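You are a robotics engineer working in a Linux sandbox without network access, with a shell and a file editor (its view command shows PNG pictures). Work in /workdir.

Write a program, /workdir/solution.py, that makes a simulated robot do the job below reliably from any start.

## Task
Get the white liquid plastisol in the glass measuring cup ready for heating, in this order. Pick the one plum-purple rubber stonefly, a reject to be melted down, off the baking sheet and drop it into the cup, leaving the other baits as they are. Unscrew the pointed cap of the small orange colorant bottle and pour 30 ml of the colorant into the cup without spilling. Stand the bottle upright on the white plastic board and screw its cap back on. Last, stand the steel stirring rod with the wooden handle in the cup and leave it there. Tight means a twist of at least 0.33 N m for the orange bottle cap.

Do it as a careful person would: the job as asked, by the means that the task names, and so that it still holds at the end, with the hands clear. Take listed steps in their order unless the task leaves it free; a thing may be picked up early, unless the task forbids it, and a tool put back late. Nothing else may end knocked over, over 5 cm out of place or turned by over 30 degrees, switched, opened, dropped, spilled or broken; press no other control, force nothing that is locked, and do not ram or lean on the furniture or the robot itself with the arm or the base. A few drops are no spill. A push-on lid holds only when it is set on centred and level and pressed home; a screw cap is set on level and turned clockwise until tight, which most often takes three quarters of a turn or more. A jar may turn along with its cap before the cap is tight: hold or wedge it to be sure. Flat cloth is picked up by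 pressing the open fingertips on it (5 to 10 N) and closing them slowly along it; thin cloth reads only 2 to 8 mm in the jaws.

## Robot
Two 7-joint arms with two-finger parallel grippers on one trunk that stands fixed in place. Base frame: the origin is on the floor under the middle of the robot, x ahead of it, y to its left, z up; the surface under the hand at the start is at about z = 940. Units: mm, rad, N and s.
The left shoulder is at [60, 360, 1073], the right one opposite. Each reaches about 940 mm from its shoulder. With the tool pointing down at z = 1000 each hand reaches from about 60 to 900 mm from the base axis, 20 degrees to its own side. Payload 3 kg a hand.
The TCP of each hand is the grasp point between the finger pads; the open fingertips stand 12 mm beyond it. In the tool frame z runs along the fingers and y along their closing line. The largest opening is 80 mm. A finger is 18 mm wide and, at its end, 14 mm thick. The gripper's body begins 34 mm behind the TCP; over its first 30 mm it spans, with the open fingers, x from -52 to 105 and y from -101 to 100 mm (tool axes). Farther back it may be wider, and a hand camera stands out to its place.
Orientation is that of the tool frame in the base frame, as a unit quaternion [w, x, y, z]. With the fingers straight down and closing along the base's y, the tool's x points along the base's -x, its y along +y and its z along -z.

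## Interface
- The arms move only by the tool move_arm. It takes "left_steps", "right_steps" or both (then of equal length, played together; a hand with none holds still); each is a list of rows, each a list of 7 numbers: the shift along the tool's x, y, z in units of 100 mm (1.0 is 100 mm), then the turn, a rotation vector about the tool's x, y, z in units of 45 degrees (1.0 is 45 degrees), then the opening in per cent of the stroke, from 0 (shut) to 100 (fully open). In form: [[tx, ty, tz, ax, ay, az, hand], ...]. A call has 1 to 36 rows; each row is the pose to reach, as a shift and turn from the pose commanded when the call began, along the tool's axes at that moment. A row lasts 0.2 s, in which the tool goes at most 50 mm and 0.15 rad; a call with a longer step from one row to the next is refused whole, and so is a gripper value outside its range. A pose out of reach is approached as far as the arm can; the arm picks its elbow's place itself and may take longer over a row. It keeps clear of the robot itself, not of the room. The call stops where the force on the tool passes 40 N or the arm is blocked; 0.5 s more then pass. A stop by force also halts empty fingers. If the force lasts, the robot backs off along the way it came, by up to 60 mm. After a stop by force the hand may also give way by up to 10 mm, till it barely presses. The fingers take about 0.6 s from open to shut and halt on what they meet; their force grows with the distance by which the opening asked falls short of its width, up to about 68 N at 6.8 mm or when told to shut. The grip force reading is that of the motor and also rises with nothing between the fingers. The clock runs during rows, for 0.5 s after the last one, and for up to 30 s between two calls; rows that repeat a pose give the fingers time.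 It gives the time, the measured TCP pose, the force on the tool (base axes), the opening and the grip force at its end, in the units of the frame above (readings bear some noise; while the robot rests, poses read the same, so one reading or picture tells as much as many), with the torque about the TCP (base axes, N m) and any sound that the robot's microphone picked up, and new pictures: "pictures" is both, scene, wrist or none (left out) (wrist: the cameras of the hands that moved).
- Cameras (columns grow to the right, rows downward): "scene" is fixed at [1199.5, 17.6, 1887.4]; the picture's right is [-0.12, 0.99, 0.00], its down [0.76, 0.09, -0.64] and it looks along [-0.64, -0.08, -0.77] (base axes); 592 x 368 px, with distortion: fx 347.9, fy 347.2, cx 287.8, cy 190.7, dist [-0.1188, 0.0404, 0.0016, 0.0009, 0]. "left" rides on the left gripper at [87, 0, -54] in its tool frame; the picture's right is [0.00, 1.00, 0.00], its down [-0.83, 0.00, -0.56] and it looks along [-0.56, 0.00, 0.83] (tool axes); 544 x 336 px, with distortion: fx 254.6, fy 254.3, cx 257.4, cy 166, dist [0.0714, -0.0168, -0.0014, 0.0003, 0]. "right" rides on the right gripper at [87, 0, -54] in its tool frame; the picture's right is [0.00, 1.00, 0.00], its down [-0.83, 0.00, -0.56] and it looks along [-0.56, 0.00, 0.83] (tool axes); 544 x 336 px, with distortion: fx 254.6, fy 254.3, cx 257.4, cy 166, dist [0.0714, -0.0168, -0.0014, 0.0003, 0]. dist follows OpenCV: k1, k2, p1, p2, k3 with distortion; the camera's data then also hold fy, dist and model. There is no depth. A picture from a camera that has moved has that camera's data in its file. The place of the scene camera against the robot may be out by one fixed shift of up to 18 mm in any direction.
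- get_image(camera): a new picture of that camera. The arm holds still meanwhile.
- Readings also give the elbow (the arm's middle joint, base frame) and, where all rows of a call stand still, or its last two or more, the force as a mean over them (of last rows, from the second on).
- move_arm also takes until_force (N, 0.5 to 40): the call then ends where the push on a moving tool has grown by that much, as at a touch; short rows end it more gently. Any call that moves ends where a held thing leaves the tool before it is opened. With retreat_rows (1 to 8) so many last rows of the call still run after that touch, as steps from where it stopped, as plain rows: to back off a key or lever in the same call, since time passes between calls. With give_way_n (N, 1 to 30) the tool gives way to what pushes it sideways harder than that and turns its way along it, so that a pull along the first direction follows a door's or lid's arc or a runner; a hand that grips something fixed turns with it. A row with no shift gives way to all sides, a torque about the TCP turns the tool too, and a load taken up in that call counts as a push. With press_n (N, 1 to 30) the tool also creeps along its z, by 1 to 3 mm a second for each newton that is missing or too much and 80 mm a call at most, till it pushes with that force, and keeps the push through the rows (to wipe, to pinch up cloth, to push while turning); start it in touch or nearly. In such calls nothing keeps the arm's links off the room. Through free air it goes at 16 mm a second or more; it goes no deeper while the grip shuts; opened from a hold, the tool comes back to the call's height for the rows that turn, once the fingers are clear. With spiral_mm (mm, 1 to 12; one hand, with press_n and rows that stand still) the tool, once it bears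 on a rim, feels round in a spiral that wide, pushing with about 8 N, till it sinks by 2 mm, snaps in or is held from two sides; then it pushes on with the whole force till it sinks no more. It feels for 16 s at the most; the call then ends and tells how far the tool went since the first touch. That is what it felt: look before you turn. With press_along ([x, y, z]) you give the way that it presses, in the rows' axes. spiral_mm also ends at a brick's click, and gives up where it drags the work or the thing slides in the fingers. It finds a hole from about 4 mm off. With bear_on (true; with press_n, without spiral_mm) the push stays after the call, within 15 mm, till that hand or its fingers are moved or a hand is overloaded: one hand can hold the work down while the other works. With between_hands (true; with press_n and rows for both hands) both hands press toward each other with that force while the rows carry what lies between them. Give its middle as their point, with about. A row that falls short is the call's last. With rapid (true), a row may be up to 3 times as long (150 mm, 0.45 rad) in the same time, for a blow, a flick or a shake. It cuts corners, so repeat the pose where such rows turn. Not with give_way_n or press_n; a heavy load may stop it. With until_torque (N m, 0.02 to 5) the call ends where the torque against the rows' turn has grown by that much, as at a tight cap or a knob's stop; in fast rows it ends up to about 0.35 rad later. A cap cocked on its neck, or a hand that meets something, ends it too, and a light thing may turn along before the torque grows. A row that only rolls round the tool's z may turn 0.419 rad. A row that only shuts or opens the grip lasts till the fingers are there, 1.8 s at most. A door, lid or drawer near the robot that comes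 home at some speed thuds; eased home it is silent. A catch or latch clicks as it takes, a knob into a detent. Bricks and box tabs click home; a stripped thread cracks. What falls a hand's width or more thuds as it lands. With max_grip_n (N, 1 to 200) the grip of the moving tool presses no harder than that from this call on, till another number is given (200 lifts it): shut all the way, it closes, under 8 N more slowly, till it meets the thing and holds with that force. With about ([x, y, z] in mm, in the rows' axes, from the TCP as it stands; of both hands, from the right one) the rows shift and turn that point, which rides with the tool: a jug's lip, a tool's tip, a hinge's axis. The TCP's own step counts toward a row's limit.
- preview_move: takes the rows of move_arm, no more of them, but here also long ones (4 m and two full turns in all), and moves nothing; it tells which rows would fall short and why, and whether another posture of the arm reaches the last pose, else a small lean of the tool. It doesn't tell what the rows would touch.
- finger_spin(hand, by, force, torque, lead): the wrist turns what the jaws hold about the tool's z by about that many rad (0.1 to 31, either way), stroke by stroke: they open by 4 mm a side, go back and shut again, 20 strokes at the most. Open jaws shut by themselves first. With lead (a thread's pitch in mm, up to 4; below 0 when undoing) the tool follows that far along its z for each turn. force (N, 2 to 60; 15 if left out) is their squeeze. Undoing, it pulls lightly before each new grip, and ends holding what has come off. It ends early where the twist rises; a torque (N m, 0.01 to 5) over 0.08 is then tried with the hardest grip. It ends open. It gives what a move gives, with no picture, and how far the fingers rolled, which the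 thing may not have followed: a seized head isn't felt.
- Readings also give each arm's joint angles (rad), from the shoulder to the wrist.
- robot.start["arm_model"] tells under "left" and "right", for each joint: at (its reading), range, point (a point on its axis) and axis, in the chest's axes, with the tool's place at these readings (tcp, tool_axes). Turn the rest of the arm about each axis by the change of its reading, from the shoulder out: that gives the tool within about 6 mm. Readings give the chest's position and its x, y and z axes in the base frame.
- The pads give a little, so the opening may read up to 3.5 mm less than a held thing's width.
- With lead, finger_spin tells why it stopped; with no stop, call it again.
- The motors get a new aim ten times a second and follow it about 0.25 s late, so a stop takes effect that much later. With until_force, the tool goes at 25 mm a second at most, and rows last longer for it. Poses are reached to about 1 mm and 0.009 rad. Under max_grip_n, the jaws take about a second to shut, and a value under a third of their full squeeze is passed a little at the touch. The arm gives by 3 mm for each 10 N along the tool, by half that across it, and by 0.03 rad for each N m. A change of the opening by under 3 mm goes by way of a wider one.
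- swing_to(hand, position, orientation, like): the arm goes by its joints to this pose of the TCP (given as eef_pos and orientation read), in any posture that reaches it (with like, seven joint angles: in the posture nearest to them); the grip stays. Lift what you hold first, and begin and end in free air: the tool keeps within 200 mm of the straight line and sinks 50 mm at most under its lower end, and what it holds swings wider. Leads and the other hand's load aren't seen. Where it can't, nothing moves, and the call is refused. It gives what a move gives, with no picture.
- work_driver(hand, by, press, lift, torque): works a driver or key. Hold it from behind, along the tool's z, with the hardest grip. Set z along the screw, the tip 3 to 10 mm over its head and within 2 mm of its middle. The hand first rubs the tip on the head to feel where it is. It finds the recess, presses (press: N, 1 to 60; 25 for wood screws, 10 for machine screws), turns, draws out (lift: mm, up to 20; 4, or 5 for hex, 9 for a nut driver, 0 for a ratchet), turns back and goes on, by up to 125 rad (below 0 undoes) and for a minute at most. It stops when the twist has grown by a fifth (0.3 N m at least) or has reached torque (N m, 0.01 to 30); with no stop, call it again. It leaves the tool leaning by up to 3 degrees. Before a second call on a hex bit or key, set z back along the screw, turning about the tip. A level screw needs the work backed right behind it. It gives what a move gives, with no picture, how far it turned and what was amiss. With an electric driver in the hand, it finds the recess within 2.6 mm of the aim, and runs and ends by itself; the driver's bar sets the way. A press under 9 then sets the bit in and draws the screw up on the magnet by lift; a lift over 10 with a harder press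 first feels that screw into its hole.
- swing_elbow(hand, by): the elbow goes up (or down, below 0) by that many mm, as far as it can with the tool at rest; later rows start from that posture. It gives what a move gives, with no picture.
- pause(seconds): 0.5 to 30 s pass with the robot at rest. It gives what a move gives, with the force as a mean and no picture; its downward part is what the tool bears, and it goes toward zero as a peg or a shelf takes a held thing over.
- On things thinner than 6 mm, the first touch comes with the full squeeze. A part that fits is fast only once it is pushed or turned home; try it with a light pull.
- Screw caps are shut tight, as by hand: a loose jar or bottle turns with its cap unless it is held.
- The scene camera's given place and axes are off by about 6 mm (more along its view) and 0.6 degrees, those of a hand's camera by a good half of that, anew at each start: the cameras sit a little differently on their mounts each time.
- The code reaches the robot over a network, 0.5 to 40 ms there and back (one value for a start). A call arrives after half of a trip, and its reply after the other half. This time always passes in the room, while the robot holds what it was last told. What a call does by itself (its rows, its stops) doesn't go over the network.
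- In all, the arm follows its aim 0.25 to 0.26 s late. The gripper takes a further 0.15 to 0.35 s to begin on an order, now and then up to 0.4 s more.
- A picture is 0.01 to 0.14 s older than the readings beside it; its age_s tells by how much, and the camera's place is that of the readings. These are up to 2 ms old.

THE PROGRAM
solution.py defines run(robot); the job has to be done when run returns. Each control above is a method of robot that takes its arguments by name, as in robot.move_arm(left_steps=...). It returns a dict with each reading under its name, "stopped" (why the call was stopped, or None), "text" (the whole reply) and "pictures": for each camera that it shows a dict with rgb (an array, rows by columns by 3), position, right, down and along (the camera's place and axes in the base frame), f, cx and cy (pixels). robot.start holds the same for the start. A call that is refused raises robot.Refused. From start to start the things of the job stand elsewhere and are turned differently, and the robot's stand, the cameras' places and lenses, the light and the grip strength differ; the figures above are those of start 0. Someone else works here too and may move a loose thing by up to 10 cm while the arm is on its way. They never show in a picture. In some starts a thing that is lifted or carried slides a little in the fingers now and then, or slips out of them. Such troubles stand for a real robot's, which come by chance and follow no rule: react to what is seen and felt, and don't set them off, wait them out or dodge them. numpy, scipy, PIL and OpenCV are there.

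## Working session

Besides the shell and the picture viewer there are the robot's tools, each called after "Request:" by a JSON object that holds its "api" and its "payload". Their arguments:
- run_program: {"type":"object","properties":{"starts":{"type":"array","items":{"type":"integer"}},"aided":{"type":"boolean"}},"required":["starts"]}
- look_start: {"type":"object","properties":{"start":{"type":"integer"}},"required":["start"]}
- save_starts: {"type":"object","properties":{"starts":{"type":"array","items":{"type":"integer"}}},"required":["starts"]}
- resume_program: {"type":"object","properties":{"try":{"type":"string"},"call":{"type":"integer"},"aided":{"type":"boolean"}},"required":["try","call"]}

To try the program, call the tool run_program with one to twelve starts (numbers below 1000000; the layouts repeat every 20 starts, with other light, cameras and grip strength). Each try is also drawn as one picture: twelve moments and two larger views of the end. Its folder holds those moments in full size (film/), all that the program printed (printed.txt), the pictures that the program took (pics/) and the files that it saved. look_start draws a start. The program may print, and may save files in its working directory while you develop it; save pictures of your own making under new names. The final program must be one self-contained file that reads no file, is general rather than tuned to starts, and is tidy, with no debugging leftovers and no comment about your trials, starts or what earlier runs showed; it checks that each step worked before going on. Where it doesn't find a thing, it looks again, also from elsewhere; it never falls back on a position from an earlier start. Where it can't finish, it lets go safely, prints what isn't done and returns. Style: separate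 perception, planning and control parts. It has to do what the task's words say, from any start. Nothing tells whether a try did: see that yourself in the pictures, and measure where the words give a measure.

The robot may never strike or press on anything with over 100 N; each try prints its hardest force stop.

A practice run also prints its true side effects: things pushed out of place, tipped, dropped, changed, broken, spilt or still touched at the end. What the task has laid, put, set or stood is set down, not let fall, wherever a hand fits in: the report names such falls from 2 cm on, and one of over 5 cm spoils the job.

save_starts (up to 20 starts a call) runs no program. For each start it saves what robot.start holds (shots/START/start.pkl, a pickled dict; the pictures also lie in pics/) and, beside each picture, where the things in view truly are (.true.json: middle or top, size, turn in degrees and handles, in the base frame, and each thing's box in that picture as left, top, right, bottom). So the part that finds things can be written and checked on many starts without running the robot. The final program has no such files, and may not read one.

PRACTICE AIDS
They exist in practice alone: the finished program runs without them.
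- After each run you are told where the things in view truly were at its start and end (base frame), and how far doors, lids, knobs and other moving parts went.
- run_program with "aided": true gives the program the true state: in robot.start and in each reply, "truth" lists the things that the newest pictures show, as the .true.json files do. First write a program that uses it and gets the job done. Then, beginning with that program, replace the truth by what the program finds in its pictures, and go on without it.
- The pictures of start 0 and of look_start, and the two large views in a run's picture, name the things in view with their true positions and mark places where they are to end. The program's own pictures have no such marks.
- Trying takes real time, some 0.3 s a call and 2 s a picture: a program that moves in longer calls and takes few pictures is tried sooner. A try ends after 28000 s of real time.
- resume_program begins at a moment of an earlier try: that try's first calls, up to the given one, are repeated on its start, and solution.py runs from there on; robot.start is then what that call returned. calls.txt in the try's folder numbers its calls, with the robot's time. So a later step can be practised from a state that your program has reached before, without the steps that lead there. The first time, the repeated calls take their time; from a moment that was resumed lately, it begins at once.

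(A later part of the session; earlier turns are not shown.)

```bash
cd /workdir; cp -r src src_v46; cat src/p0_head.py; sed -n 1,330p src/p1_see.py
```

```text
"""Get the plastisol in the measuring cup ready for heating.

The plum stonefly is dropped into the cup, 30 ml of colorant are poured in, the bottle is stood
on the board and capped, and the stirring rod is stood in the cup. Units: mm, rad, N and s.
"""
from dataclasses import dataclass
from itertools import combinations, islice, product

import cv2
import numpy as np
from scipy import ndimage
from scipy.optimize import least_squares
from scipy.spatial.transform import Rotation

# Sizes of the things; heights are given above what they stand on.
TABLE_Z = 940.0
CUP_HEIGHT, CUP_RIM_RADIUS, CUP_FLOOR, CUP_TAPER = 116.0, 53.0, 4.0, 0.13
LIQUID_HEIGHT, LIQUID_RADIUS, ML_PER_MM = 37.0, 41.5, 5.6
TUB_HEIGHT, TUB_RADIUS = 65.0, 57.0
BOARD_HEIGHT, BOARD_WIDTH, BOARD_LENGTH, BOARD_WHITE_LENGTH = 11.0, 225.0, 394.0, 300.0
SHEET_RIM, FLY_HEIGHT = 25.0, 8.0
ROD_STEEL, ROD_HANDLE, ROD_STEEL_WIDTH, ROD_HANDLE_WIDTH, ROD_AXIS_HEIGHT = 150.0, 72.0, 11.5, 18.0, 8.0
BOTTLE_RADIUS, MOUTH_HEIGHT, MOUTH_RADIUS, CAP_RADIUS, BOTTLE_HEIGHT = 22.0, 126.0, 9.2, 11.8, 161.0
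BODY_OUTLINE = [(20.5, 0), (22, 3), (22, 96), (21.2, 99), (17.6, 103.5), (10.9, 111), (9.2, 113.2), (12.3, 113.6),
                (12.3, 114.7), (9.2, 115.1)]
NECK_OUTLINE = [(MOUTH_RADIUS, MOUTH_HEIGHT)]
CAP_OUTLINE = [(CAP_RADIUS, 118.5), (CAP_RADIUS, 128.3), (11, 129), (5, 129), (1.3, BOTTLE_HEIGHT)]
CAP_SLOPE = 0.31        # how steeply the axis of the cap points down when it lies on its side

CAMERA_IN_TOOL = np.array([87.0, 0.0, -54.0])
CAMERA_AXES_IN_TOOL = np.array([[0.0, -0.83, -0.56], [1.0, 0.0, 0.0], [0.0, -0.56, 0.83]])
UP = np.array([0.0, 0.0, 1.0])
deg = np.radians


def heading(angle):
    return np.array([np.cos(angle), np.sin(angle), 0.0])


def bearing(vector):
    return float(np.arctan2(vector[1], vector[0]))


def wrap(angle):
    return (angle + np.pi) % (2 * np.pi) - np.pi


def at_height(point, z):
    return np.array([point[0], point[1], z], float)


def apart(a, b):
    """Distance of two points as seen from above."""
    return float(np.hypot(a[0] - b[0], a[1] - b[1]))


def turned(rotation_vector):
    return Rotation.from_rotvec(rotation_vector).as_matrix()


# ======================================== Perception ========================================

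class View:
    """A picture of a hand camera with its geometry and its colour measures."""

    def __init__(self, picture, finger_gap, mount_error):
        u, _, v = np.linalg.svd(np.column_stack([picture["right"], picture["down"], picture["along"]]))
        self.given_place = np.array(picture["position"], float), u @ v
        self.correct(mount_error)
        self.matrix = np.array([[picture["f"], 0, picture["cx"]], [0, picture["fy"], picture["cy"]], [0, 0, 1.0]])
        self.distortion = np.array(picture["dist"], float)
        rgb = cv2.GaussianBlur(np.asarray(picture["rgb"], np.float32), (0, 0), 0.6)
        self.rgb = rgb / self._colour_cast(rgb)
        self.fingers = self._finger_mask(finger_gap)
        red, green, blue = np.moveaxis(self.rgb, 2, 0)
        top = self.rgb.max(axis=2)
        self.light = np.log(self.rgb.mean(axis=2) + 8)
        self.white = np.log(self.rgb.min(axis=2) + 8)
        self.saturation = (top - self.rgb.min(axis=2)) / (top + 6)
        self.redness = (red - green) / (red + 6)
        self.blueness = (blue - green) / (top + 6)
        self.yellowness = (2 * green - red - blue) / (top + 6)

    def correct(self, mount_error):
        """Allow for the shift and turn of the camera on its mount, both in the camera's axes."""
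        origin, axes = self.given_place
        self.origin, self.axes = origin + axes @ mount_error[:3], axes @ turned(mount_error[3:])

    @staticmethod
    def _colour_cast(rgb):
        top, low = rgb.max(axis=2), rgb.min(axis=2)
        grey = rgb[(low > 0.72 * top) & (top > 40) & (top < 245)]
        if len(grey) < 2000:
            return np.ones(3, np.float32)
        return np.median(grey / grey.mean(axis=1, keepdims=True), axis=0)

    def _finger_mask(self, gap):
        mask = np.zeros(self.rgb.shape[:2], np.uint8)
        for side in (-1, 1):
            sections = [[(x, side * (gap / 2 + y), z) for x in (-13, 13) for y in span]
                        for z, span in ((14, (-4, 19)), (-12, (-4, 21)), (-30, (0, 30)), (-45, (4, 32)))]
            for near, far in zip(sections, sections[1:]):
                corners = self._pixels((np.array(near + far) - CAMERA_IN_TOOL) @ CAMERA_AXES_IN_TOOL)
                cv2.fillConvexPoly(mask, cv2.convexHull(corners.astype(np.int32)), 1)
        return mask.astype(bool)

    def _pixels(self, local):
        depth = np.maximum(local[..., 2], 1e-3)
        x, y = local[..., 0] / depth, local[..., 1] / depth
        k1, k2, p1, p2 = self.distortion[:4]
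        r2 = np.minimum(x * x + y * y, 2.5)
        gain = 1 + k1 * r2 + k2 * r2 * r2
        xd = x * gain + 2 * p1 * x * y + p2 * (r2 + 2 * x * x)
        yd = y * gain + 2 * p2 * x * y + p1 * (r2 + 2 * y * y)
        pixels = np.stack([xd, yd], axis=-1) * np.diag(self.matrix)[:2] + self.matrix[:2, 2]
        return np.where((x * x + y * y < 6)[..., None], pixels, -1000.0)

    def project(self, points):
        return self._pixels((np.asarray(points, float) - self.origin) @ self.axes)

    def rays(self, pixels):
        flat = cv2.undistortPoints(np.asarray(pixels, float).reshape(-1, 1, 2), self.matrix, self.distortion)
        rays = np.c_[flat.reshape(-1, 2), np.ones(len(flat))] @ self.axes.T
        return rays / np.linalg.norm(rays, axis=1, keepdims=True)

    def on_level(self, pixels, z):
        rays = self.rays(pixels)
        return self.origin + rays * ((z - self.origin[2]) / np.minimum(rays[:, 2:], -1e-3))

    def sample(self, measure, points):
        """The measure at a 2-D array of points in space; NaN where they are not seen."""
        pixels = self.project(points).astype(np.float32)
        image = np.where(self.fingers, np.nan, measure).astype(np.float32)
        return cv2.remap(image, pixels[..., 0], pixels[..., 1], cv2.INTER_LINEAR,
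                         borderMode=cv2.BORDER_CONSTANT, borderValue=np.nan)

    def middle(self, z):
        """The point on the level z that the camera looks at."""
        return self.on_level([self.matrix[:2, 2]], z)[0]

    def middle_of(self, mask, z):
        """The point on the level z that lies behind the middle of the mask."""
        return self.on_level([np.argwhere(mask).mean(axis=0)[::-1]], z)[0]


def find_mount_error(views):
    """How a camera sits on its mount, from features that several of its views share; None if they are too few."""
    sift, features = cv2.SIFT_create(contrastThreshold=0.008, enable_precise_upscale=True), []
    for view in views:
        grey = np.clip(view.rgb.mean(axis=2), 0, 255).astype(np.uint8)
        features.append(sift.detectAndCompute(grey, (~view.fingers).astype(np.uint8)))
    pairs = []
    for (a, (points_a, looks_a)), (b, (points_b, looks_b)) in combinations(zip(views, features), 2):
        matches = [best for best, second in cv2.BFMatcher().knnMatch(looks_a, looks_b, k=2)
                   if best.distance < 0.8 * second.distance]
        if matches:
            pairs.append((a, np.array([points_a[m.queryIdx].pt for m in matches]),
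                          b, np.array([points_b[m.trainIdx].pt for m in matches])))

    def meet(error):
        """For each match: by how much its rays miss each other (about pixels), their meeting's height, their angle."""
        for view in views:
            view.correct(error)
        found = []
        for a, pixels_a, b, pixels_b in pairs:
            ray_a, ray_b, base = a.rays(pixels_a), b.rays(pixels_b), b.origin - a.origin
            normal = np.cross(ray_a, ray_b)
            sine = np.linalg.norm(normal, axis=1) + 1e-9
            distance = np.sum(np.cross(base, ray_b) * normal, axis=1) / sine ** 2
            found.append([normal @ base / sine / np.maximum(distance, 150) * a.matrix[0, 0],
                          a.origin[2] + distance * ray_a[:, 2] - TABLE_Z, sine])
        return np.concatenate(found, axis=1)

    error = np.zeros(6)
    wood = np.concatenate([a.saturation[tuple(pixels.astype(int).T[::-1])] > 0.3 for a, pixels, _, _ in pairs])
    for miss_limit, height_limit, softness in ((20.0, 0.0, 3.0), (4.0, 8.0, 1.0), (2.0, 5.0, 0.6), (1.5, 4.0, 0.4)):
        miss, height, sine = meet(error)
        kept = (np.abs(miss) < miss_limit) & (np.abs(height) < 1000) & (sine > 0.08)
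        levels = np.arange(-50.0, 50.0)
        table = levels[np.exp(-((height[kept & wood] - levels[:, None]) / 4) ** 2).sum(axis=1).argmax()]
        on_table = kept & wood & (np.abs(height - table) < height_limit)

        def residuals(values):
            miss, height, sine = meet(values)
            return np.r_[miss[kept], 0.6 * (height * sine)[on_table], 0.3 * values / ([4.0] * 3 + [0.007] * 3)]

        error = least_squares(residuals, error, loss="cauchy", f_scale=softness, x_scale=[1] * 3 + [0.003] * 3).x
    meet(error)
    return error if kept.sum() >= 40 and on_table.sum() >= 5 else None


def level_grid(centre, reach, step, yaw=0.0):
    """A square of points round centre; the second index runs along yaw."""
    ticks = np.arange(-round(reach / step), round(reach / step) + 1) * step
    return centre + ticks[None, :, None] * heading(yaw) + ticks[:, None, None] * heading(yaw + np.pi / 2)


def evidence(contrast, full):
    """A contrast as a number from 0 (none, or not seen) to 1 (full)."""
    return np.clip(np.nan_to_num(contrast) / full, 0, 1)


def ring_score(view, measure, centre, reach, step, radii, contrast):
    """For each point of the grid, the mean over the circle of contrast(measure at each of radii)."""
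    margin, size = int(max(radii) / step) + 2, 2 * round(reach / step) + 1
    plan = view.sample(measure, level_grid(centre, (size // 2 + margin) * step, step))
    angles = np.linspace(0, 2 * np.pi, 60, endpoint=False)
    total = np.zeros((size, size))
    for angle in angles:
        corners = [np.round(margin + radius / step * heading(angle)).astype(int) for radius in radii]
        total += contrast(*[plan[j:j + size, i:i + size] for i, j, _ in corners])
    return total / len(angles)


def best_on_grid(score, centre, reach):
    """Coarse-to-fine search for the greatest score(centre, reach, step): (point, its score)."""
    for step in (2.0, 0.5):
        scores = ndimage.gaussian_filter(score(centre, reach, step), 1.0 / step)
        index = np.unravel_index(scores.argmax(), scores.shape)
        centre, reach = level_grid(centre, reach, step)[index], 5.0
    return centre, float(scores[index])


def find_cup(view, near=None, reach=400.0):
    """The cup's axis by its dark rim and its pale liquid: (point on the table, score up to 2)."""
    def score(centre, half, step):
        rim = ring_score(view, view.light, at_height(centre, TABLE_Z + CUP_HEIGHT), half, step,
                         CUP_RIM_RADIUS + np.array([-6, 0, 5]),
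                         lambda inner, ring, outer: evidence(np.minimum(inner, outer) - ring, 0.4))
        liquid = ring_score(view, view.white, at_height(centre, TABLE_Z + LIQUID_HEIGHT), half, step,
                            LIQUID_RADIUS + np.array([-6, 6]), lambda inner, outer: evidence(inner - outer, 0.5))
        return rim + liquid

    return best_on_grid(score, at_height(view.middle(TABLE_Z) if near is None else near, TABLE_Z), reach)


def clear_cup(view, *where):
    """The cup's axis if the view shows it clearly, else None."""
    axis, quality = find_cup(view, *where)
    return axis if quality > 0.9 else None


def shows_cup_at(view, axis):
    """Whether a close view shows the cup where it is thought to be."""
    seen, quality = find_cup(view, axis, 130.0)
    return quality > 0.55 and apart(seen, axis) < 10


def find_cup_handle(view, axis):
    """The bearing of the cup's handle, which lies opposite the spout, in a view from above."""
    rim = at_height(axis, TABLE_Z + CUP_HEIGHT)
    angles = deg(np.arange(0, 360, 2.0))

    def light(offsets, radii, drop=0.0):
        around = angles[:, None] + offsets
        return view.sample(view.light, rim + np.stack(
            [radii * np.cos(around), radii * np.sin(around), np.full(around.shape, -drop)], axis=-1))

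    def dark_line(offsets, radii, width):
        sides = np.minimum(light(offsets, radii - width), light(offsets, radii + width))
        return evidence(sides - light(offsets, radii), 0.3).mean(axis=1)

    lip = deg(np.arange(-14, 15, 2.0))
    lip_radii = 64.5 - 7.5 * (np.abs(lip) / deg(14)) ** 1.4
    spout = np.max([dark_line(lip + np.pi, lip_radii + shift, 2.0) for shift in (-1, 0, 1)], axis=0)
    spout -= dark_line(lip + np.pi, np.full(len(lip), CUP_RIM_RADIUS), 5.5)
    radii = np.arange(60.0, 92.0, 2.0)
    strips = np.array([light(offset / radii, radii, 10.0) for offset in np.arange(-6.0, 6.1, 1.5)])
    handle = evidence(np.abs(np.diff(strips, axis=0)), 0.2).mean(axis=(0, 2))
    return float(angles[ndimage.gaussian_filter1d(spout + handle, 1.5, mode="wrap").argmax()])


@dataclass
class Level:
    """The liquid in the cup as seen from the side."""
    edge: np.ndarray        # the height of its near edge at many places along the wall
    spots: float            # the height of the green spots of colorant that float on it; NaN if there are none


def find_level(view, cup):
    heights = np.arange(20, 65, 0.1)
    sides = np.array([heading(bearing(view.origin - cup) + angle) for angle in deg(np.arange(-50, 51, 2))])
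    radii = LIQUID_RADIUS + CUP_TAPER * (heights - LIQUID_HEIGHT)
    green = view.sample(view.rgb[..., 1], cup + heights[:, None] * UP + radii[:, None] * sides[:, None])
    slope = np.clip(np.nan_to_num(ndimage.gaussian_filter1d(green, 6, axis=1, order=1)), 0, None)
    near_edge = np.abs(heights - heights[slope.mean(axis=0).argmax()]) < 2.5
    across = np.arange(-35, 35, 0.5)[:, None] * np.cross(sides[len(sides) // 2], UP)
    spots = evidence(-0.15 - view.sample(view.redness, cup + heights[:, None, None] * UP + across), 0.15).sum(axis=1)
    return Level(heights[(slope * near_edge).argmax(axis=1)], spots @ heights / spots.sum() if spots.sum() > 200 else np.nan)


def added_volume(before, after):
    """The ml between the edges of two levels, or None.

    A scale mark on the liquid's edge seems to lift it, so the lowest rise that many places share counts.
    """
    rises = np.sort(after.edge - before.edge)
    shared = rises[5:-5][(rises[10:] - rises[:-10] < 0.45) & (rises[5:-5] > 2.5)]
    return float(rises[np.abs(rises - shared[0] - 0.1) < 0.55].mean() * ML_PER_MM) if len(shared) else None


def find_tub(view):
    """The axis of the bait tub by the white ring of its lid, or None."""
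    def score(centre, half, step):
        return ring_score(view, view.white, centre, half, step, (40, 52, 63),
                          lambda inner, ring, outer: evidence(ring - np.maximum(inner, outer), 0.3))

    axis, quality = best_on_grid(score, view.middle(TABLE_Z + TUB_HEIGHT), 300.0)
    return at_height(axis, TABLE_Z) if quality > 0.45 else None


@dataclass
class Lying:
    """A thing that lies flat: a point of it and the direction in which it points."""
    point: np.ndarray
    yaw: float


def find_board(view):
    """The middle and the long direction of the white board, or None if too little of it is in view."""
    step = 2.0
    grid = level_grid(view.middle(TABLE_Z + BOARD_HEIGHT), 450.0, step)
    white = view.sample(view.white, grid)
    bright = (white > np.nanpercentile(white, 96) - 0.35) & (view.sample(view.saturation, grid) < 0.2)
    labels, count = ndimage.label(ndimage.binary_opening(bright, iterations=3))
    for label in range(1, count + 1):
        points = grid[labels == label][:, :2].astype(np.float32)
        centre, sides, angle = cv2.minAreaRect(points)
        if abs(min(sides) - BOARD_WIDTH) < 20 and 260 < max(sides) < 420 and len(points) * step ** 2 > 50000:
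            return Lying(at_height(points.mean(axis=0), TABLE_Z + BOARD_HEIGHT),
                         deg(angle + (90 if sides[1] > sides[0] else 0)))
    return None


def plum_pixels(view):
    return (view.redness > 0.3) & (view.blueness > 0.03) & (view.rgb[..., 0] > 1.15 * view.rgb[..., 2])


def shows_fly_in_fingers(view):
    """Whether there is a plum patch between the pads, at the foot of the picture."""
    column, row = view.matrix[:2, 2].astype(int)
    return plum_pixels(view)[row + 60:, column - 30:column + 30].sum() > 120


def find_fly(view, cup):
    """The thick part and the direction of the plum stonefly, or None. The cup's red print is left out."""
    plum = plum_pixels(view) & ~view.fingers
    outline = view.project([cup + 62 * heading(a) + z * UP for a in np.arange(0, 6.3, 0.3) for z in (0, CUP_HEIGHT)])
    outline = outline[outline[:, 0] > -1000]
    if len(outline) > 2:
        plum &= cv2.fillConvexPoly(np.zeros(plum.shape, np.uint8), cv2.convexHull(outline.astype(np.int32)), 1) == 0
    labels, count = ndimage.label(ndimage.binary_dilation(plum, iterations=2))
    best, most = None, 0.0
    for label in range(1, count + 1):
        pixels = np.argwhere(plum & (labels == label))[:, ::-1]
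        if len(pixels) < 10:
            continue
        points = view.on_level(pixels, TABLE_Z + FLY_HEIGHT)
        centre = points.mean(axis=0)
        spreads, directions = np.linalg.eigh(np.cov(points[:, :2].T))
        area = len(pixels) * (np.linalg.norm(centre - view.origin) / view.matrix[0, 0]) ** 2
        strength = area * view.blueness[pixels[:, 1], pixels[:, 0]].mean()
        if 3.5 < np.sqrt(spreads[1]) < 18 and 40 < area < 600 and strength > most:
            best, most = Lying(centre, bearing(directions[:, 1])), strength
    return best


def find_clutter(view, fly):
    """Points of other small things that lie round the fly."""
    grid = level_grid(fly.point, 60.0, 1.0, fly.yaw)
    light = view.sample(view.light, grid)
    seen = np.isfinite(light)
    light = np.where(seen, light, np.nanmedian(light))
    odd = np.abs(light - ndimage.median_filter(light, 21)) > 0.25
    odd = ndimage.binary_opening(odd & ndimage.binary_erosion(seen, iterations=4))
    odd[60 - 11:60 + 12, 60 - 30:60 + 31] = False
    return grid[odd][::4]


def find_free_table(view):
    """A function that tells for points how far the bare wood of the table reaches round them."""
    step, centre = 4.0, view.middle(TABLE_Z)
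    grid = level_grid(centre, 400.0, step)
    redness = view.sample(view.redness, grid)
    wood = (view.sample(view.saturation, grid) > 0.22) & (redness > 0.07) & (redness < 0.42)
    reach = ndimage.distance_transform_edt(np.pad(ndimage.binary_closing(wood), 1))[1:-1, 1:-1] * step
    return lambda points: ndimage.map_coordinates(reach, [(points[..., k] - grid[0, 0, k]) / step for k in (1, 0)], order=1)


def find_rod(view):
```

```bash
cd /workdir; sed -n 330,600p src/p1_see.py
```

```text
def find_rod(view):
    """The rod by its yellowish handle and its grey steel: their joint and the steel's direction, or None."""
    greyness, yellowness = -np.where(view.saturation < 0.62, view.saturation, 0.0), handle_colour(view)

    def search(centre, half, step, yaws):
        def bar(image, width, full, start, end):
            """How well a bright bar of that width runs from start to end (mm ahead of each point)."""
            core = ndimage.uniform_filter1d(np.nan_to_num(image, nan=-1.0), 2 * round(width / 4 / step) + 1, axis=0)
            sides = np.fmax(*[np.roll(image, side * round((width / 2 + 5) / step), axis=0) for side in (-1, 1)])
            along = ndimage.uniform_filter1d(evidence(core - sides, full), round((end - start) / step), axis=1)
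            return np.roll(along, -round((start + end) / 2 / step), axis=1)

        best, margin = (None, -np.inf), round(ROD_STEEL / step)
        for yaw in yaws:
            grid = level_grid(centre, half + ROD_STEEL, step, yaw)
            steel = bar(view.sample(greyness, grid), 11, 0.25, 0, ROD_STEEL)
            handle = bar(view.sample(yellowness, grid + 4 * UP), 18, 0.08, -ROD_HANDLE, 0)
            score, grid = (array[margin:-margin, margin:-margin] for array in (np.sqrt(np.abs(steel * handle)), grid))
            index = np.unravel_index(ndimage.gaussian_filter(score, 1.0).argmax(), score.shape)
            if score[index] > best[1]:
                best = Lying(grid[index], float(yaw)), float(score[index])
        return best

    rod, _ = search(view.middle(TABLE_Z + ROD_AXIS_HEIGHT), 300.0, 3.0, deg(np.arange(-180, 180, 5)))
    rod, quality = search(rod.point, 12.0, 1.0, rod.yaw + deg(np.arange(-4, 4.1, 0.5)))
    return rod if quality > 0.62 else None


def handle_colour(view):
    """Yellowness where the colour could be that of the rod's wooden handle, else 0."""
    return np.where((view.redness > -0.12) & (view.saturation > 0.08) & (view.saturation < 0.62), view.yellowness, 0.0)


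def shows_liquid_round_rod(view):
    """Whether the tinted liquid is seen on both sides of the held rod, at the foot of the picture."""
    column, row = view.matrix[:2, 2].astype(int)
    liquid = ((view.yellowness > 0.13) & (view.redness < 0.07))[row + 110:]
    return min(liquid[:, column - 50:column].sum(), liquid[:, column:column + 50].sum()) > 80


def standing_rod_score(view, cup):
    """How well a view from above shows the rod's handle leaning out over the cup's rim, up to 1."""
    yellowness, best = handle_colour(view), 0.0
    lengths = np.linspace(ROD_STEEL + 6, ROD_STEEL + ROD_HANDLE - 6, 20)
    for side, lean, shift in product(deg(np.arange(0, 360, 3)), deg([30, 35, 40]), (-16, -8, 0, 8, 16)):
        across, axis = heading(side + np.pi / 2), np.sin(lean) * heading(side) + np.cos(lean) * UP
        rest = cup + (CUP_RIM_RADIUS - 6) * heading(side) + shift * across + CUP_HEIGHT * UP
        line = rest + (lengths - (CUP_HEIGHT - CUP_FLOOR) / np.cos(lean))[:, None] * axis
        left, core, right = view.sample(yellowness, line + np.array([-16, 0, 16])[:, None, None] * across)
        best = max(best, evidence(core - np.fmax(left, right), 0.08).mean())
    return float(best)


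class Solid:
    """A solid of revolution, given by (radius, height) corners, that can be fitted to its outline in a picture."""
    STEP, MARGIN = 0.25, 30.0

    def __init__(self, corners):
        self.corners = np.array(corners, float)
        self.low, self.high = self.corners[0, 1], self.corners[-1, 1]
        mirrored = np.vstack([self.corners, self.corners[::-1] * [-1, 1]]).astype(np.float32)
        radii = np.arange(0, self.corners[:, 0].max() + self.MARGIN, self.STEP)
        heights = np.arange(self.low - self.MARGIN, self.high + self.MARGIN, self.STEP)
        self.distances = np.array([[-cv2.pointPolygonTest(mirrored, (r, h), True) for h in heights] for r in radii])

    def distance(self, radii, heights):
        """How far points lie outside the solid (below 0: how deep inside)."""
        cells = [radii / self.STEP, (heights - self.low + self.MARGIN) / self.STEP]
        return ndimage.map_coordinates(self.distances, cells, order=1, mode="nearest")

    def miss(self, origin, rays, base, axis):
        """The least distance from the solid along each ray."""
        start = origin - base
        rise = rays @ axis
        nearest = (rise * (start @ axis) - rays @ start) / np.maximum(1 - rise ** 2, 0.02)
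        along = nearest[:, None] + np.linspace(-14, 14, 57) / np.sqrt(np.maximum(1 - rise ** 2, 0.02))[:, None]
        points = start + along[..., None] * rays[:, None]
        heights = points @ axis
        return self.distance(np.linalg.norm(points - heights[..., None] * axis, axis=2), heights).min(axis=1)

    def silhouette(self, view, base, axis, zoom):
        """The mask of the solid in the view, enlarged by zoom."""
        across = np.linalg.svd(axis[None])[2][1:]
        circle = np.array([heading(a)[:2] for a in np.linspace(0, 2 * np.pi, 48)]) @ across
        rings = view.project(base + self.corners[:, 1, None, None] * axis + self.corners[:, 0, None, None] * circle)
        mask = np.zeros(zoom * np.array(view.light.shape), np.uint8)
        for pair in zip(rings, rings[1:]):
            points = np.vstack(pair)
            points = points[points[:, 0] > -1000]
            if len(points) > 2:
                cv2.fillConvexPoly(mask, cv2.convexHull(np.round(zoom * points).astype(np.int32)), 1)
        return mask

    def outline(self, view, base, axis):
        """Pixels of the outline that the solid has in the view, and their outward normals."""
        contours = cv2.findContours(self.silhouette(view, base, axis, 2), cv2.RETR_EXTERNAL, cv2.CHAIN_APPROX_NONE)[0]
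        if not contours:
            return np.zeros((0, 2)), np.zeros((0, 2))
        pixels = ndimage.gaussian_filter1d(max(contours, key=len)[:, 0] / 2.0, 3, axis=0, mode="wrap")
        normals = (np.roll(pixels, -2, axis=0) - np.roll(pixels, 2, axis=0)) @ [[0, 1], [-1, 0]]
        inside = ((pixels > 3) & (pixels < np.array(view.light.shape[::-1]) - 4)).all(axis=1)
        return pixels[inside][::4], (normals / (np.linalg.norm(normals, axis=1, keepdims=True) + 1e-9))[inside][::4]

    def fit(self, view, pose, spread, searches):
        """Fit the values of pose(values) -> (base, axis), expected within about spread of 0.

        Returns the values and the share of the outline that agrees with the picture.
        """
        values, share = np.zeros(len(spread)), 0.0
        for search in searches:
            pixels, normals = self.outline(view, *pose(values))
            rays = edge_rays(view, pixels, normals, search)
            if len(rays) < 15:
                return values, 0.0
            scale = view.matrix[0, 0] / np.linalg.norm(pose(values)[0] + self.high * 0.8 * pose(values)[1] - view.origin)
            fit = least_squares(lambda v: np.r_[scale * self.miss(view.origin, rays, *pose(v)), 0.5 * v / spread],
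                                values, loss="cauchy", f_scale=search / 6, x_scale=spread, max_nfev=15)
            values, share = fit.x, np.sum(np.abs(fit.fun[:len(rays)]) < 1.2) / len(pixels)
        return values, share

    def best_fit(self, view, pose, spread, *schedules):
        """The best of the fits that narrow their search for edges by each of the schedules (pixels)."""
        return max((self.fit(view, pose, spread, searches) for searches in schedules), key=lambda fit: fit[1])


def bottle_colour(view):
    """How much each pixel looks like the bottle's orange or its label's green, from 0 to 1."""
    orange = evidence(view.redness - 0.3, 0.22) * evidence(view.saturation - 0.45, 0.2)
    green = evidence(0.08 - view.redness, 0.15) * evidence(view.saturation - 0.3, 0.2)
    return np.maximum(orange, green)


def edge_rays(view, pixels, normals, search):
    """Rays through the places, within search pixels along the normals, where the bottle's colour ends."""
    offsets = np.arange(-search - 2, search + 2.01, 0.25)
    lines = (pixels[:, None] + offsets[:, None] * normals[:, None]).astype(np.float32)
    if not len(lines):
        return np.zeros((0, 3))

    def slope(image):
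        values = cv2.remap(image.astype(np.float32), lines[..., 0], lines[..., 1], cv2.INTER_LINEAR,
                           borderMode=cv2.BORDER_REPLICATE)
        return ndimage.gaussian_filter1d(values, 3, axis=1, order=1)

    fall = -slope(bottle_colour(view))
    near_fall = np.abs(offsets - offsets[fall.argmax(axis=1), None]) <= 1.5
    edges = lines[np.arange(len(lines)), (np.linalg.norm(slope(view.rgb), axis=2) * near_fall).argmax(axis=1)]
    edges = edges[fall.max(axis=1) > 0.03]
    return view.rays(edges) if len(edges) else np.zeros((0, 3))


CLOSED_BOTTLE = Solid(BODY_OUTLINE + [(MOUTH_RADIUS, 118)] + CAP_OUTLINE)
OPEN_BOTTLE = Solid(BODY_OUTLINE + NECK_OUTLINE)
LOOSE_CAP = Solid(np.array(CAP_OUTLINE) - [0, CAP_OUTLINE[0][1]])


def find_bottle(view, near=None, reach=350.0):
    """The base of the capped bottle where it stands upright, at the height of near or on the table; or None."""
    colour = bottle_colour(view)

    def score(centre, half, step):
        slices = []
        for z, radius in ((8, 20), (25, 20), (100, 18), (108, 12), (125, 11), (140, 3), (152, 2)):
            plan = np.nan_to_num(view.sample(colour, level_grid(centre + z * UP, half, step)), nan=0.4)
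            slices.append(ndimage.uniform_filter(plan, max(1, round(1.7 * radius / step))))
        return np.mean(slices, axis=0)

    guess, quality = best_on_grid(score, view.middle(TABLE_Z) if near is None else near, reach)
    shift, share = CLOSED_BOTTLE.best_fit(view, lambda v: (guess + [*v, 0], UP), [10.0, 10.0], (6, 3), (16, 8, 3))
    return guess + [*shift, 0] if quality > 0.65 and share > 0.3 else None


def find_fallen_bottle(view):
    """The middle of the base and the direction of the cap of the closed bottle where it lies on its side, or None."""
    step, colour = 3.0, bottle_colour(view)
    grid = level_grid(view.middle(TABLE_Z + BOTTLE_RADIUS), 390.0, step)
    plan, spots = np.nan_to_num(view.sample(colour, grid), nan=0.3), level_grid(np.zeros(3), 180.0, step)
    guess, most = None, 0.35
    for yaw in deg(np.arange(0, 360, 6)):
        gaps = CLOSED_BOTTLE.distance(np.abs(spots @ heading(yaw + np.pi / 2)), spots @ heading(yaw))
        inside, outside = gaps < -1, (gaps > 3) & (gaps < 14)
        score = cv2.filter2D(plan, -1, inside / inside.sum() - outside / outside.sum())
        if score.max() > most:
            guess, most = Lying(grid[np.unravel_index(score.argmax(), score.shape)], yaw), score.max()
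    if guess is None:
        return None
    change, share = CLOSED_BOTTLE.best_fit(view, lambda v: (guess.point + [v[0], v[1], 0], heading(guess.yaw + v[2])),
                                           [8.0, 8.0, 0.1], (6, 3), (12, 6, 3))
    return Lying(guess.point + [change[0], change[1], 0], guess.yaw + change[2]) if share > 0.5 else None


def find_in_fingers(view, tool_position, tool_axes, base, axis):
    """The pose (base, axis, share) of the held bottle in the tool's axes, near the given one.

    Between the pads it can slide along them and turn about their closing line.
    """
    def pose(values):
        turn = turned([0, values[2], 0])
        return tool_position + tool_axes @ (turn @ base + [values[0], values[3], values[1]]), tool_axes @ turn @ axis

    found, share = OPEN_BOTTLE.best_fit(view, pose, [8.0, 8.0, 0.1, 3.0], (14, 6, 3, 3), (30, 14, 6, 3))
    found_base, found_axis = pose(found)
    return (found_base - tool_position) @ tool_axes, found_axis @ tool_axes, share


def find_standing_bottle(view, near):
    """The base of the open bottle where it stands upright close before the camera, or None."""
    shift, share = OPEN_BOTTLE.best_fit(view, lambda v: (near + v, UP), [6.0, 6.0, 3.0], (12, 6, 3), (36, 18, 6, 3))
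    return near + shift if share > 0.35 else None


@dataclass
class Cap:
    """The loose cap: the point of the surface under its skirt, and the direction of its tip if it lies on its side."""
    point: np.ndarray
    side: float | None

    def base_and_axis(self):
        if self.side is None:
            return self.point, UP
        axis = np.cos(CAP_SLOPE) * heading(self.side) - np.sin(CAP_SLOPE) * UP
        return self.point + (CAP_RADIUS + 1) * UP - 5 * axis, axis


def orange_patches(view):
    """Masks of orange patches with a sharp edge, cut out at several strengths because bright light pales them."""
    for redness in (0.1, 0.17, 0.25, 0.32, 0.39, 0.46):
        orange = (view.redness > redness) & (view.saturation > redness + 0.17)
        labels, _ = ndimage.label(ndimage.binary_closing(orange) & ~view.fingers)
        sizes = np.bincount(labels.ravel())[1:]
        for label in np.flatnonzero((sizes > 60) & (sizes < 9000)) + 1:
            patch = labels == label
            rim = ndimage.binary_dilation(patch, iterations=4) & ~ndimage.binary_dilation(patch, iterations=2)
            if np.median(view.redness[patch]) > np.median(view.redness[rim]) + 0.12:
                yield patch


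def find_cap(view):
    """The loose cap, by the pose in which it would best cover an orange patch on the board or the table; or None."""
    best, most = None, 0.68
    for patch in orange_patches(view):
        on_board = np.median(view.saturation[ndimage.binary_dilation(patch, iterations=8) & ~patch]) < 0.25
        z = TABLE_Z + on_board * BOARD_HEIGHT
        middle = view.middle_of(patch, z + 10)
        if not 200 < patch.sum() * ((middle - view.origin) @ view.axes[:, 2] / view.matrix[0, 0]) ** 2 < 1200:
            continue
        for side in (None, *deg(np.arange(0, 360, 8))):
            cap = Cap(at_height(middle, z), side)
            for _ in range(3):
                cover = LOOSE_CAP.silhouette(view, *cap.base_and_axis(), 1) > 0
                cap.point = cap.point + middle - view.middle_of(cover, z + 10)
            overlap = (cover & patch).sum() / (cover | patch).sum()
            if overlap > most:
                best, most = cap, overlap
    return best
```

```bash
cd /workdir; sed -n 1,380p src/p4_job.py
```

```text
# ========================================== The job ==========================================

# Where each camera looks from to search the work top: its place, and the hand's yaw and tilt in degrees.
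VIEWPOINTS = {
    "left": [((400, 170, 1330), 0, 25), ((520, 200, 1300), 75, 25), ((600, 230, 1270), 0, 5),
             ((560, 260, 1290), -80, 20), ((570, 30, 1280), -110, 25), ((470, -10, 1290), -20, 20)],
    "right": [((430, -175, 1330), 0, 25), ((500, -230, 1300), 90, 25), ((620, -250, 1310), 0, 5),
              ((560, -180, 1290), -70, 20), ((490, -50, 1280), -20, 20)],
}
SEARCH_STEPS = [(0, 0, 0), (0, 0, 80), (0, 110, 40), (110, 0, 40), (0, -110, 40), (-110, 0, 40)]
LOOK_Z = TABLE_Z + 288.0
COLORANT_ML, CAP_TORQUE = 30.0, 0.5
LEVEL_TRUST = 0.7       # the weight of the level seen in the cup against what the pouring time should give


def persist(step, tries=4):
    """Run the step, again after a setback."""
    for attempt in range(tries):
        try:
            return step()
        except Setback as setback:
            if attempt == tries - 1:
                raise
            print(f"Trying again: {setback}.")


class Job:
    """The steps of the job and what is known of the things."""

    def __init__(self, robot):
        self.rig = Rig(robot)
        self.left, self.right = Hand(self.rig, "left"), Hand(self.rig, "right")
        self.cup = self.cup_handle = self.board = self.tub = self.stand = None
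        self.fly = self.bottle = self.cap = self.rod = None
        self.survey_views, self.snags = {}, []

    def other(self, hand):
        return self.right if hand is self.left else self.left

    def obstacles(self, with_bottle=True):
        posts = cup_posts(self.cup, self.cup_handle)
        if self.tub is not None:
            posts.append(post(self.tub, TUB_RADIUS, TUB_HEIGHT))
        if with_bottle:
            posts.append(post(self.bottle, BOTTLE_RADIUS, self.bottle[2] - TABLE_Z + BOTTLE_HEIGHT))
        return posts

    def on_surface(self, point):
        """The point of the board or the table that lies under the given one."""
        return at_height(point, self.board.point[2] if is_within(self.board, point, BOARD_LENGTH, BOARD_WIDTH) else TABLE_Z)

    def let_go(self):
        """Set down whatever the hands hold, and take them out of the way."""
        left, right = self.left, self.right
        steps = [right.park, left.set_down, left.park, right.set_down, right.park]
        if right.rest is None:
            steps.insert(0, lambda: right.release(CAP_OPENING))
        for step in steps:
            try:
                step()
            except Setback as setback:
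                print(f"While letting go: {setback}.")

    # ---- Looking ----

    def views(self, hand, near):
        """Views down from the place near, if there is one, and from round it; then from the viewpoints."""
        for step in SEARCH_STEPS if near is not None else ():
            place = np.clip(near + step, [330, -450, LOOK_Z], [720, 450, LOOK_Z + 140])
            if self.can_go(hand, camera_pose(place, *plan_look_down(hand.model, place, hand.pose.yaw))):
                yield hand.look_down(place)
        for place, yaw, tilt in VIEWPOINTS[hand.side]:
            if self.can_go(hand, camera_pose(place, deg(yaw), deg(tilt))):
                yield hand.look_from(place, deg(yaw), deg(tilt))

    def can_go(self, hand, pose):
        """Whether the hand reaches the pose and keeps clear of the other arm on its way."""
        way = np.vstack([hand_balls(hand.pose.towards(pose, share), hand.gap) for share in (0.4, 0.6, 0.8, 1.0)])
        return hand.model.reaches([pose]) and ball_gap(way, self.other(hand).balls()) > 30

    def search(self, name, find, hands, near=None):
        """What find makes of the first new view that shows the thing, and that view."""
        for hand in hands:
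            if len(hands) > 1:
                self.other(hand).park()
            for view in self.views(hand, near):
                found = find(view)
                if found is not None:
                    return found, view
        raise Setback(f"{name} is not to be seen")

    def recall(self, name, find, side, order):
        """What find makes of the survey's views, or else of new ones."""
        for index in order:
            found = find(self.survey_views[side][index])
            if found is not None:
                return found
        hand = self.left if side == "left" else self.right
        found, _ = self.search(name, find, (hand, self.other(hand)))
        self.other(hand).park()
        return found

    def survey(self):
        """Calibrate both hand cameras and find the things that the arms must keep clear of."""
        for hand in (self.right, self.left):
            self.other(hand).park()
            hand.opening = 0.0
            views = list(self.views(hand, None))
            error = find_mount_error(views)
            hand.mount_error = np.zeros(6) if error is None else error
            for view in views:
                view.correct(hand.mount_error)
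            self.survey_views[hand.side] = views
        tubs = (find_tub(self.survey_views["left"][index]) for index in (2, 3, 1))
        self.tub = next((axis for axis in tubs if axis is not None), None)
        self.board = self.recall("the board", find_board, "right", (2, 0, 1, 3))
        self.bottle = self.recall("the bottle", find_bottle, "right", (0, 1, 3))
        self.right.park()
        sightings = [find_cup(view) for views in self.survey_views.values() for view in views[:2]]
        self.cup = max(sightings, key=lambda found: found[1])[0]
        self.measure_cup()

    def measure_cup(self, height=320.0):
        """Find the cup's axis and handle from straight above; returns the view."""
        for _ in range(4):
            view = self.left.look_down(self.cup + height * UP)
            axis = clear_cup(view, self.cup, 160.0)
            if axis is not None and apart(axis, self.cup) < 35:
                self.cup, self.cup_handle = axis, find_cup_handle(view, axis)
                return view
            if axis is None:
                axis, _ = self.search("the cup", clear_cup, (self.left,))
            self.cup = axis
        raise Setback("the cup is not to be seen from above")

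    def follow_cup(self, pose_over_cup):
        """Bring the left hand to its pose over the cup, wherever the cup now stands; returns the view from there."""
        hand = self.left
        for _ in range(4):
            pose = pose_over_cup()
            hand.reach(pose, speed=110.0, turn_speed=0.3)
            view = hand.look()
            if shows_cup_at(view, self.cup):
                return view
            sightings = []
            for side in (-70, 70):
                hand.move(pose.moved(side * pose.axes[:, 1] + 70 * UP), speed=110.0, slack=40.0)
                sightings.append(find_cup(hand.look(), self.cup, 140.0))
            axis, quality = max(sightings, key=lambda found: found[1])
            if quality < 0.55:
                break
            self.cup = axis
        raise Setback("the cup is not under the hand")

    # ---- The stonefly ----

    def drop_fly(self):
        self.fly = self.recall("the plum stonefly", self.find_fly, "left", (2, 1, 0, 3))
        persist(self.carry_fly, 6)

    def find_fly(self, view):
        return find_fly(view, self.cup)

    def carry_fly(self):
        hand = self.left
        hand.set_down()
        hand.park()
        grip = self.hover_over_fly()
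        if hand.pinch(grip, 20.0, sounding=9.0) is None:
            self.snags += [post(point, 1.0, SHEET_RIM) for point in fingertips(grip, hand.gap)]
            raise Setback("the fingers came down on something beside the stonefly")
        hand.move(hand.pose.moved(30 * UP), speed=100.0)
        if not shows_fly_in_fingers(hand.look()):
            raise Setback("the stonefly is not in the fingers")
        self.measure_cup()
        yaw = hand.pose.yaw
        if not shows_fly_in_fingers(self.follow_cup(lambda: Pose(self.cup + (CUP_HEIGHT + 40) * UP, yaw))):
            raise Setback("the stonefly has slipped out of the fingers")
        if hand.feel(hand.pose.at(TABLE_Z + CUP_HEIGHT - 25 + hand.gap / 2), speed=25.0):
            raise Setback("the hand met the cup")
        hand.grip(max(FLY_OPENING, hand.gap + 10))
        if shows_fly_in_fingers(self.measure_cup()):
            raise Setback("the stonefly clings to the fingers")
        hand.rest = None

    def hover_over_fly(self):
        """Bring the open fingers close over the fly, following it if it lies elsewhere; returns the grip."""
        hand, grip, clutter, settled = self.left, None, [], False
        for tolerance in (2.5, 2.5, 3.5, 5.0, 6.0, 8.0, 8.0):
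            plan = plan_fly_grip(hand.model, self.fly, self.obstacles() + self.snags + clutter, grip)
            if plan is None:
                raise Setback("there is no room to grip the stonefly")
            grip, hand.opening = plan
            hand.hover(grip.moved(45 * UP))
            if settled:
                return grip
            view = hand.look()
            seen = self.find_fly(view)
            if seen is None:
                seen, _ = self.search("the plum stonefly", self.find_fly, (hand,), at_height(self.fly.point, LOOK_Z))
                settled = apart(seen.point, self.fly.point) < 6
            else:
                settled = max(apart(seen.point, self.fly.point), 12 * abs(np.sin(seen.yaw - self.fly.yaw))) < tolerance
                clutter = [post(point, 1.0, 12.0) for point in find_clutter(view, seen)]
            self.fly = seen
        raise Setback("the stonefly cannot be made out steadily")

    # ---- Opening the bottle ----

    def open_bottle(self):
        self.left.park()
        self.choose_stand((1, -1))
        persist(self.hand_bottle_over)
        persist(self.unscrew, 3)
        self.withdraw_bottle()
        persist(self.tidy_cap)

    def choose_stand(self, hand_sides):
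        self.board, _ = self.search("the board", find_board, (self.right,), self.board.point + [-60, 10, 400])
        stand = plan_stand(self.left.model, self.right.model, self.board, self.obstacles(with_bottle=False), hand_sides)
        if stand is None:
            raise Setback("the cup leaves the arm no room to stand the bottle on the board")
        self.stand = stand

    def hand_bottle_over(self):
        """The right hand lifts the bottle by its cap, and the left hand takes its body."""
        left, right, hold = self.left, self.right, self.stand.pose.at(HANDOVER_Z)
        left.park()
        right.set_down()
        self.take_bottle_by_cap()
        offer = Pose(hold.position + (CAP_GRIP - BODY_GRIP) * UP, right.model.unwound(hold.yaw - np.pi / 2, hold.position))
        right.move(right.pose.at(offer.position[2]), speed=120.0)
        right.reach(offer, speed=160.0)
        if not right.holds(2 * CAP_RADIUS):
            raise Setback("the bottle has slipped out of the fingers")
        hold = Pose(right.position - (CAP_GRIP - BODY_GRIP) * UP, hold.yaw, hold.tilt)
        waiting, before = hold.shifted([50, 0, -150]), hold.shifted([0, 0, -70])
        left.swing(*plan_level_wait(left.model, self.stand.hand_side))
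        left.opening = WIDE_OPEN
        left.move(waiting)
        left.reach(before, speed=120.0)
        left.reach(hold, speed=70.0)
        left.grip(0.0)
        if not left.holds(2 * BOTTLE_RADIUS):
            left.release(WIDE_OPEN)
            left.move(before, waiting)
            raise Setback("the left hand has not got the bottle")
        left.rest, right.rest = self.stand.pose, None

    def take_bottle_by_cap(self):
        """Find the bottle from two opposite sides, which cancels the camera's error, and grip its cap from above."""
        hand, found = self.right, []
        hand.opening = CAP_OPENING
        for yaw in deg([190, 10, 190, 10, 100]):
            hover = Pose(self.bottle + (BOTTLE_HEIGHT + 26) * UP, yaw)
            hand.move(hover.moved(25 * UP), hover)
            base = find_bottle(hand.look(), self.bottle, 130.0)
            found = found + [base] if base is not None and apart(base, self.bottle) < 25 else []
            self.bottle = self.search_bottle() if base is None else base
            if len(found) > 1 and apart(found[-1], found[-2]) < 9:
                break
        else:
            raise Setback("the bottle cannot be made out steadily")
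        self.bottle = np.mean(found[-2:], axis=0)
        grip = Pose(self.bottle + CAP_GRIP * UP, hand.pose.yaw)
        hand.reach(grip.moved(40 * UP), speed=80.0)
        if hand.feel(grip, speed=25.0):
            raise Setback("the fingers came down on the bottle")
        hand.rest = grip
        hand.grip(0.0)
        if not hand.holds(2 * CAP_RADIUS):
            raise Setback("the fingers have not got the bottle's cap")

    def search_bottle(self):
        """The base of the bottle that is not where it was. If it has fallen over, it is first stood on the board."""
        def find(view):
            base, fallen = find_bottle(view), find_fallen_bottle(view)
            return fallen.point + BODY_GRIP * heading(fallen.yaw) if base is None and fallen else base

        place, _ = self.search("the bottle", find, (self.right,))
        fallen = find_fallen_bottle(self.right.look_down(at_height(place, LOOK_Z + 40)))
        return self.on_surface(place) if fallen is None else self.right_bottle(fallen)

    def right_bottle(self, fallen):
        """Take the fallen bottle by its body and stand it on the board; returns its base."""
        hand, spot = self.right, self.on_surface(self.stand.pose.position)
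        fallen.point = self.on_surface(fallen.point) + BOTTLE_RADIUS * UP
        plan = plan_righting(hand.model, fallen, spot, self.obstacles(with_bottle=False))
        if plan is None:
            raise Setback("there is no room to grip the fallen bottle")
        grip, rest = plan
        hand.opening = WIDE_OPEN - 12
        hand.hover(grip.moved(60 * UP))
        if hand.pinch(grip, 8.0) is not None:
            hand.grip(0.0)
        if not hand.holds(2 * BOTTLE_RADIUS):
            raise Setback("the fingers have not got the fallen bottle")
        hand.rest, self.bottle = rest, spot
        hand.set_down()
        hand.park()
        hand.opening = CAP_OPENING
        return spot

    def bottle_in_hand(self):
        """The base and the axis of the bottle in the left hand's axes."""
        hand, base, axis = self.left, np.array([-BODY_GRIP, 0, 0]), np.array([1.0, 0, 0])
        if not hand.holds(2 * BOTTLE_RADIUS):
            raise Setback("the bottle has slipped out of the fingers")
        seen_base, seen_axis, share = find_in_fingers(hand.look(), hand.position, hand.axes, base, axis)
        if share < 0.35:
            return base, axis
        mouth = seen_base + MOUTH_HEIGHT * seen_axis
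        axis = seen_axis if abs(seen_axis[2]) > deg(7) else axis
        return mouth - MOUTH_HEIGHT * axis, axis

    def unscrew(self):
        """Turn the cap off with the right hand, and lift it clear of the neck."""
        hand, self.cap = self.right, self.cap_at_rest()
        hand.grip(CAP_OPENING - 10)
        hand.move(self.turning_pose(hand.position))
        account, _ = hand.spin(-12.0, 40.0, 1.0)
        try:
            if "come off" not in account:
                raise Setback("the cap has not come off")
            hand.opening = 0.0
            hand.move(hand.pose.moved(35 * UP), speed=60.0)
            hand.rest = self.stand.cap_rest
        except Setback:
            if self.cap_is_on_neck():
                raise

    def turning_pose(self, point):
        """The right hand's pose at that point over the bottle, with its camera turned away from the left hand's."""
        return Pose(point, self.right.model.unwound(self.left.pose.yaw, point))

    def cap_is_on_neck(self):
        """Feel for the cap with the right fingers; if it is there, they stay open round it."""
        left, right = self.left, self.right
        right.rest = None
        right.grip(CAP_OPENING)
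        right.rise(left.position[2] + CAP_GRIP - BODY_GRIP + 70)
        base, axis = self.bottle_in_hand()
        on_cap = self.turning_pose(left.pose.point(base + (CAP_GRIP + 1) * axis))
        right.reach(on_cap.moved(40 * UP), on_cap, speed=60.0)
        right.grip(0.0, 8.0)
        found = right.holds(2 * CAP_RADIUS)
        right.grip(CAP_OPENING)
        if not found:
            right.move(on_cap.moved(50 * UP))
        return found

    def bottle_wait(self):
        return plan_level_wait(self.left.model, self.stand.hand_side)[0]

    def withdraw_bottle(self):
        """Take the bottle up and back, out of the right hand's way."""
        high = self.left.pose.at(HANDOVER_Z)
        self.left.move(high, high.shifted([0, 0, -70]), high.shifted([50, 0, -150]), self.bottle_wait(), speed=130.0)

    # ---- The loose cap ----

    def cap_pose(self, poses, beside_bottle):
        """The first of the right hand's poses with room, if need be beside the bottle as it is held on the board."""
        balls = self.stand.balls if beside_bottle else NO_BALLS
        return first_free(self.right.model, poses, self.obstacles(with_bottle=False), balls)

    def cap_grip(self, beside_bottle):
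        """How to grip the cap, or None. Beside the bottle it is taken to be screwed on, so the hand must be upright."""
        upright = cap_grips(self.right.model, self.cap)
        return self.cap_pose(upright if beside_bottle else upright + leaning_cap_grips(self.right.model, self.cap),
                             beside_bottle)

    def cap_at_rest(self):
        return Cap(at_height(self.stand.cap_rest.position, self.board.point[2]), None)

    def search_cap(self):
        return self.search("the cap", find_cap, (self.right,), at_height(self.cap.point, LOOK_Z))[0]

    def tidy_cap(self):
        """See that the cap stands where it can be gripped beside the bottle; if it does not, stand it on its rest."""
```

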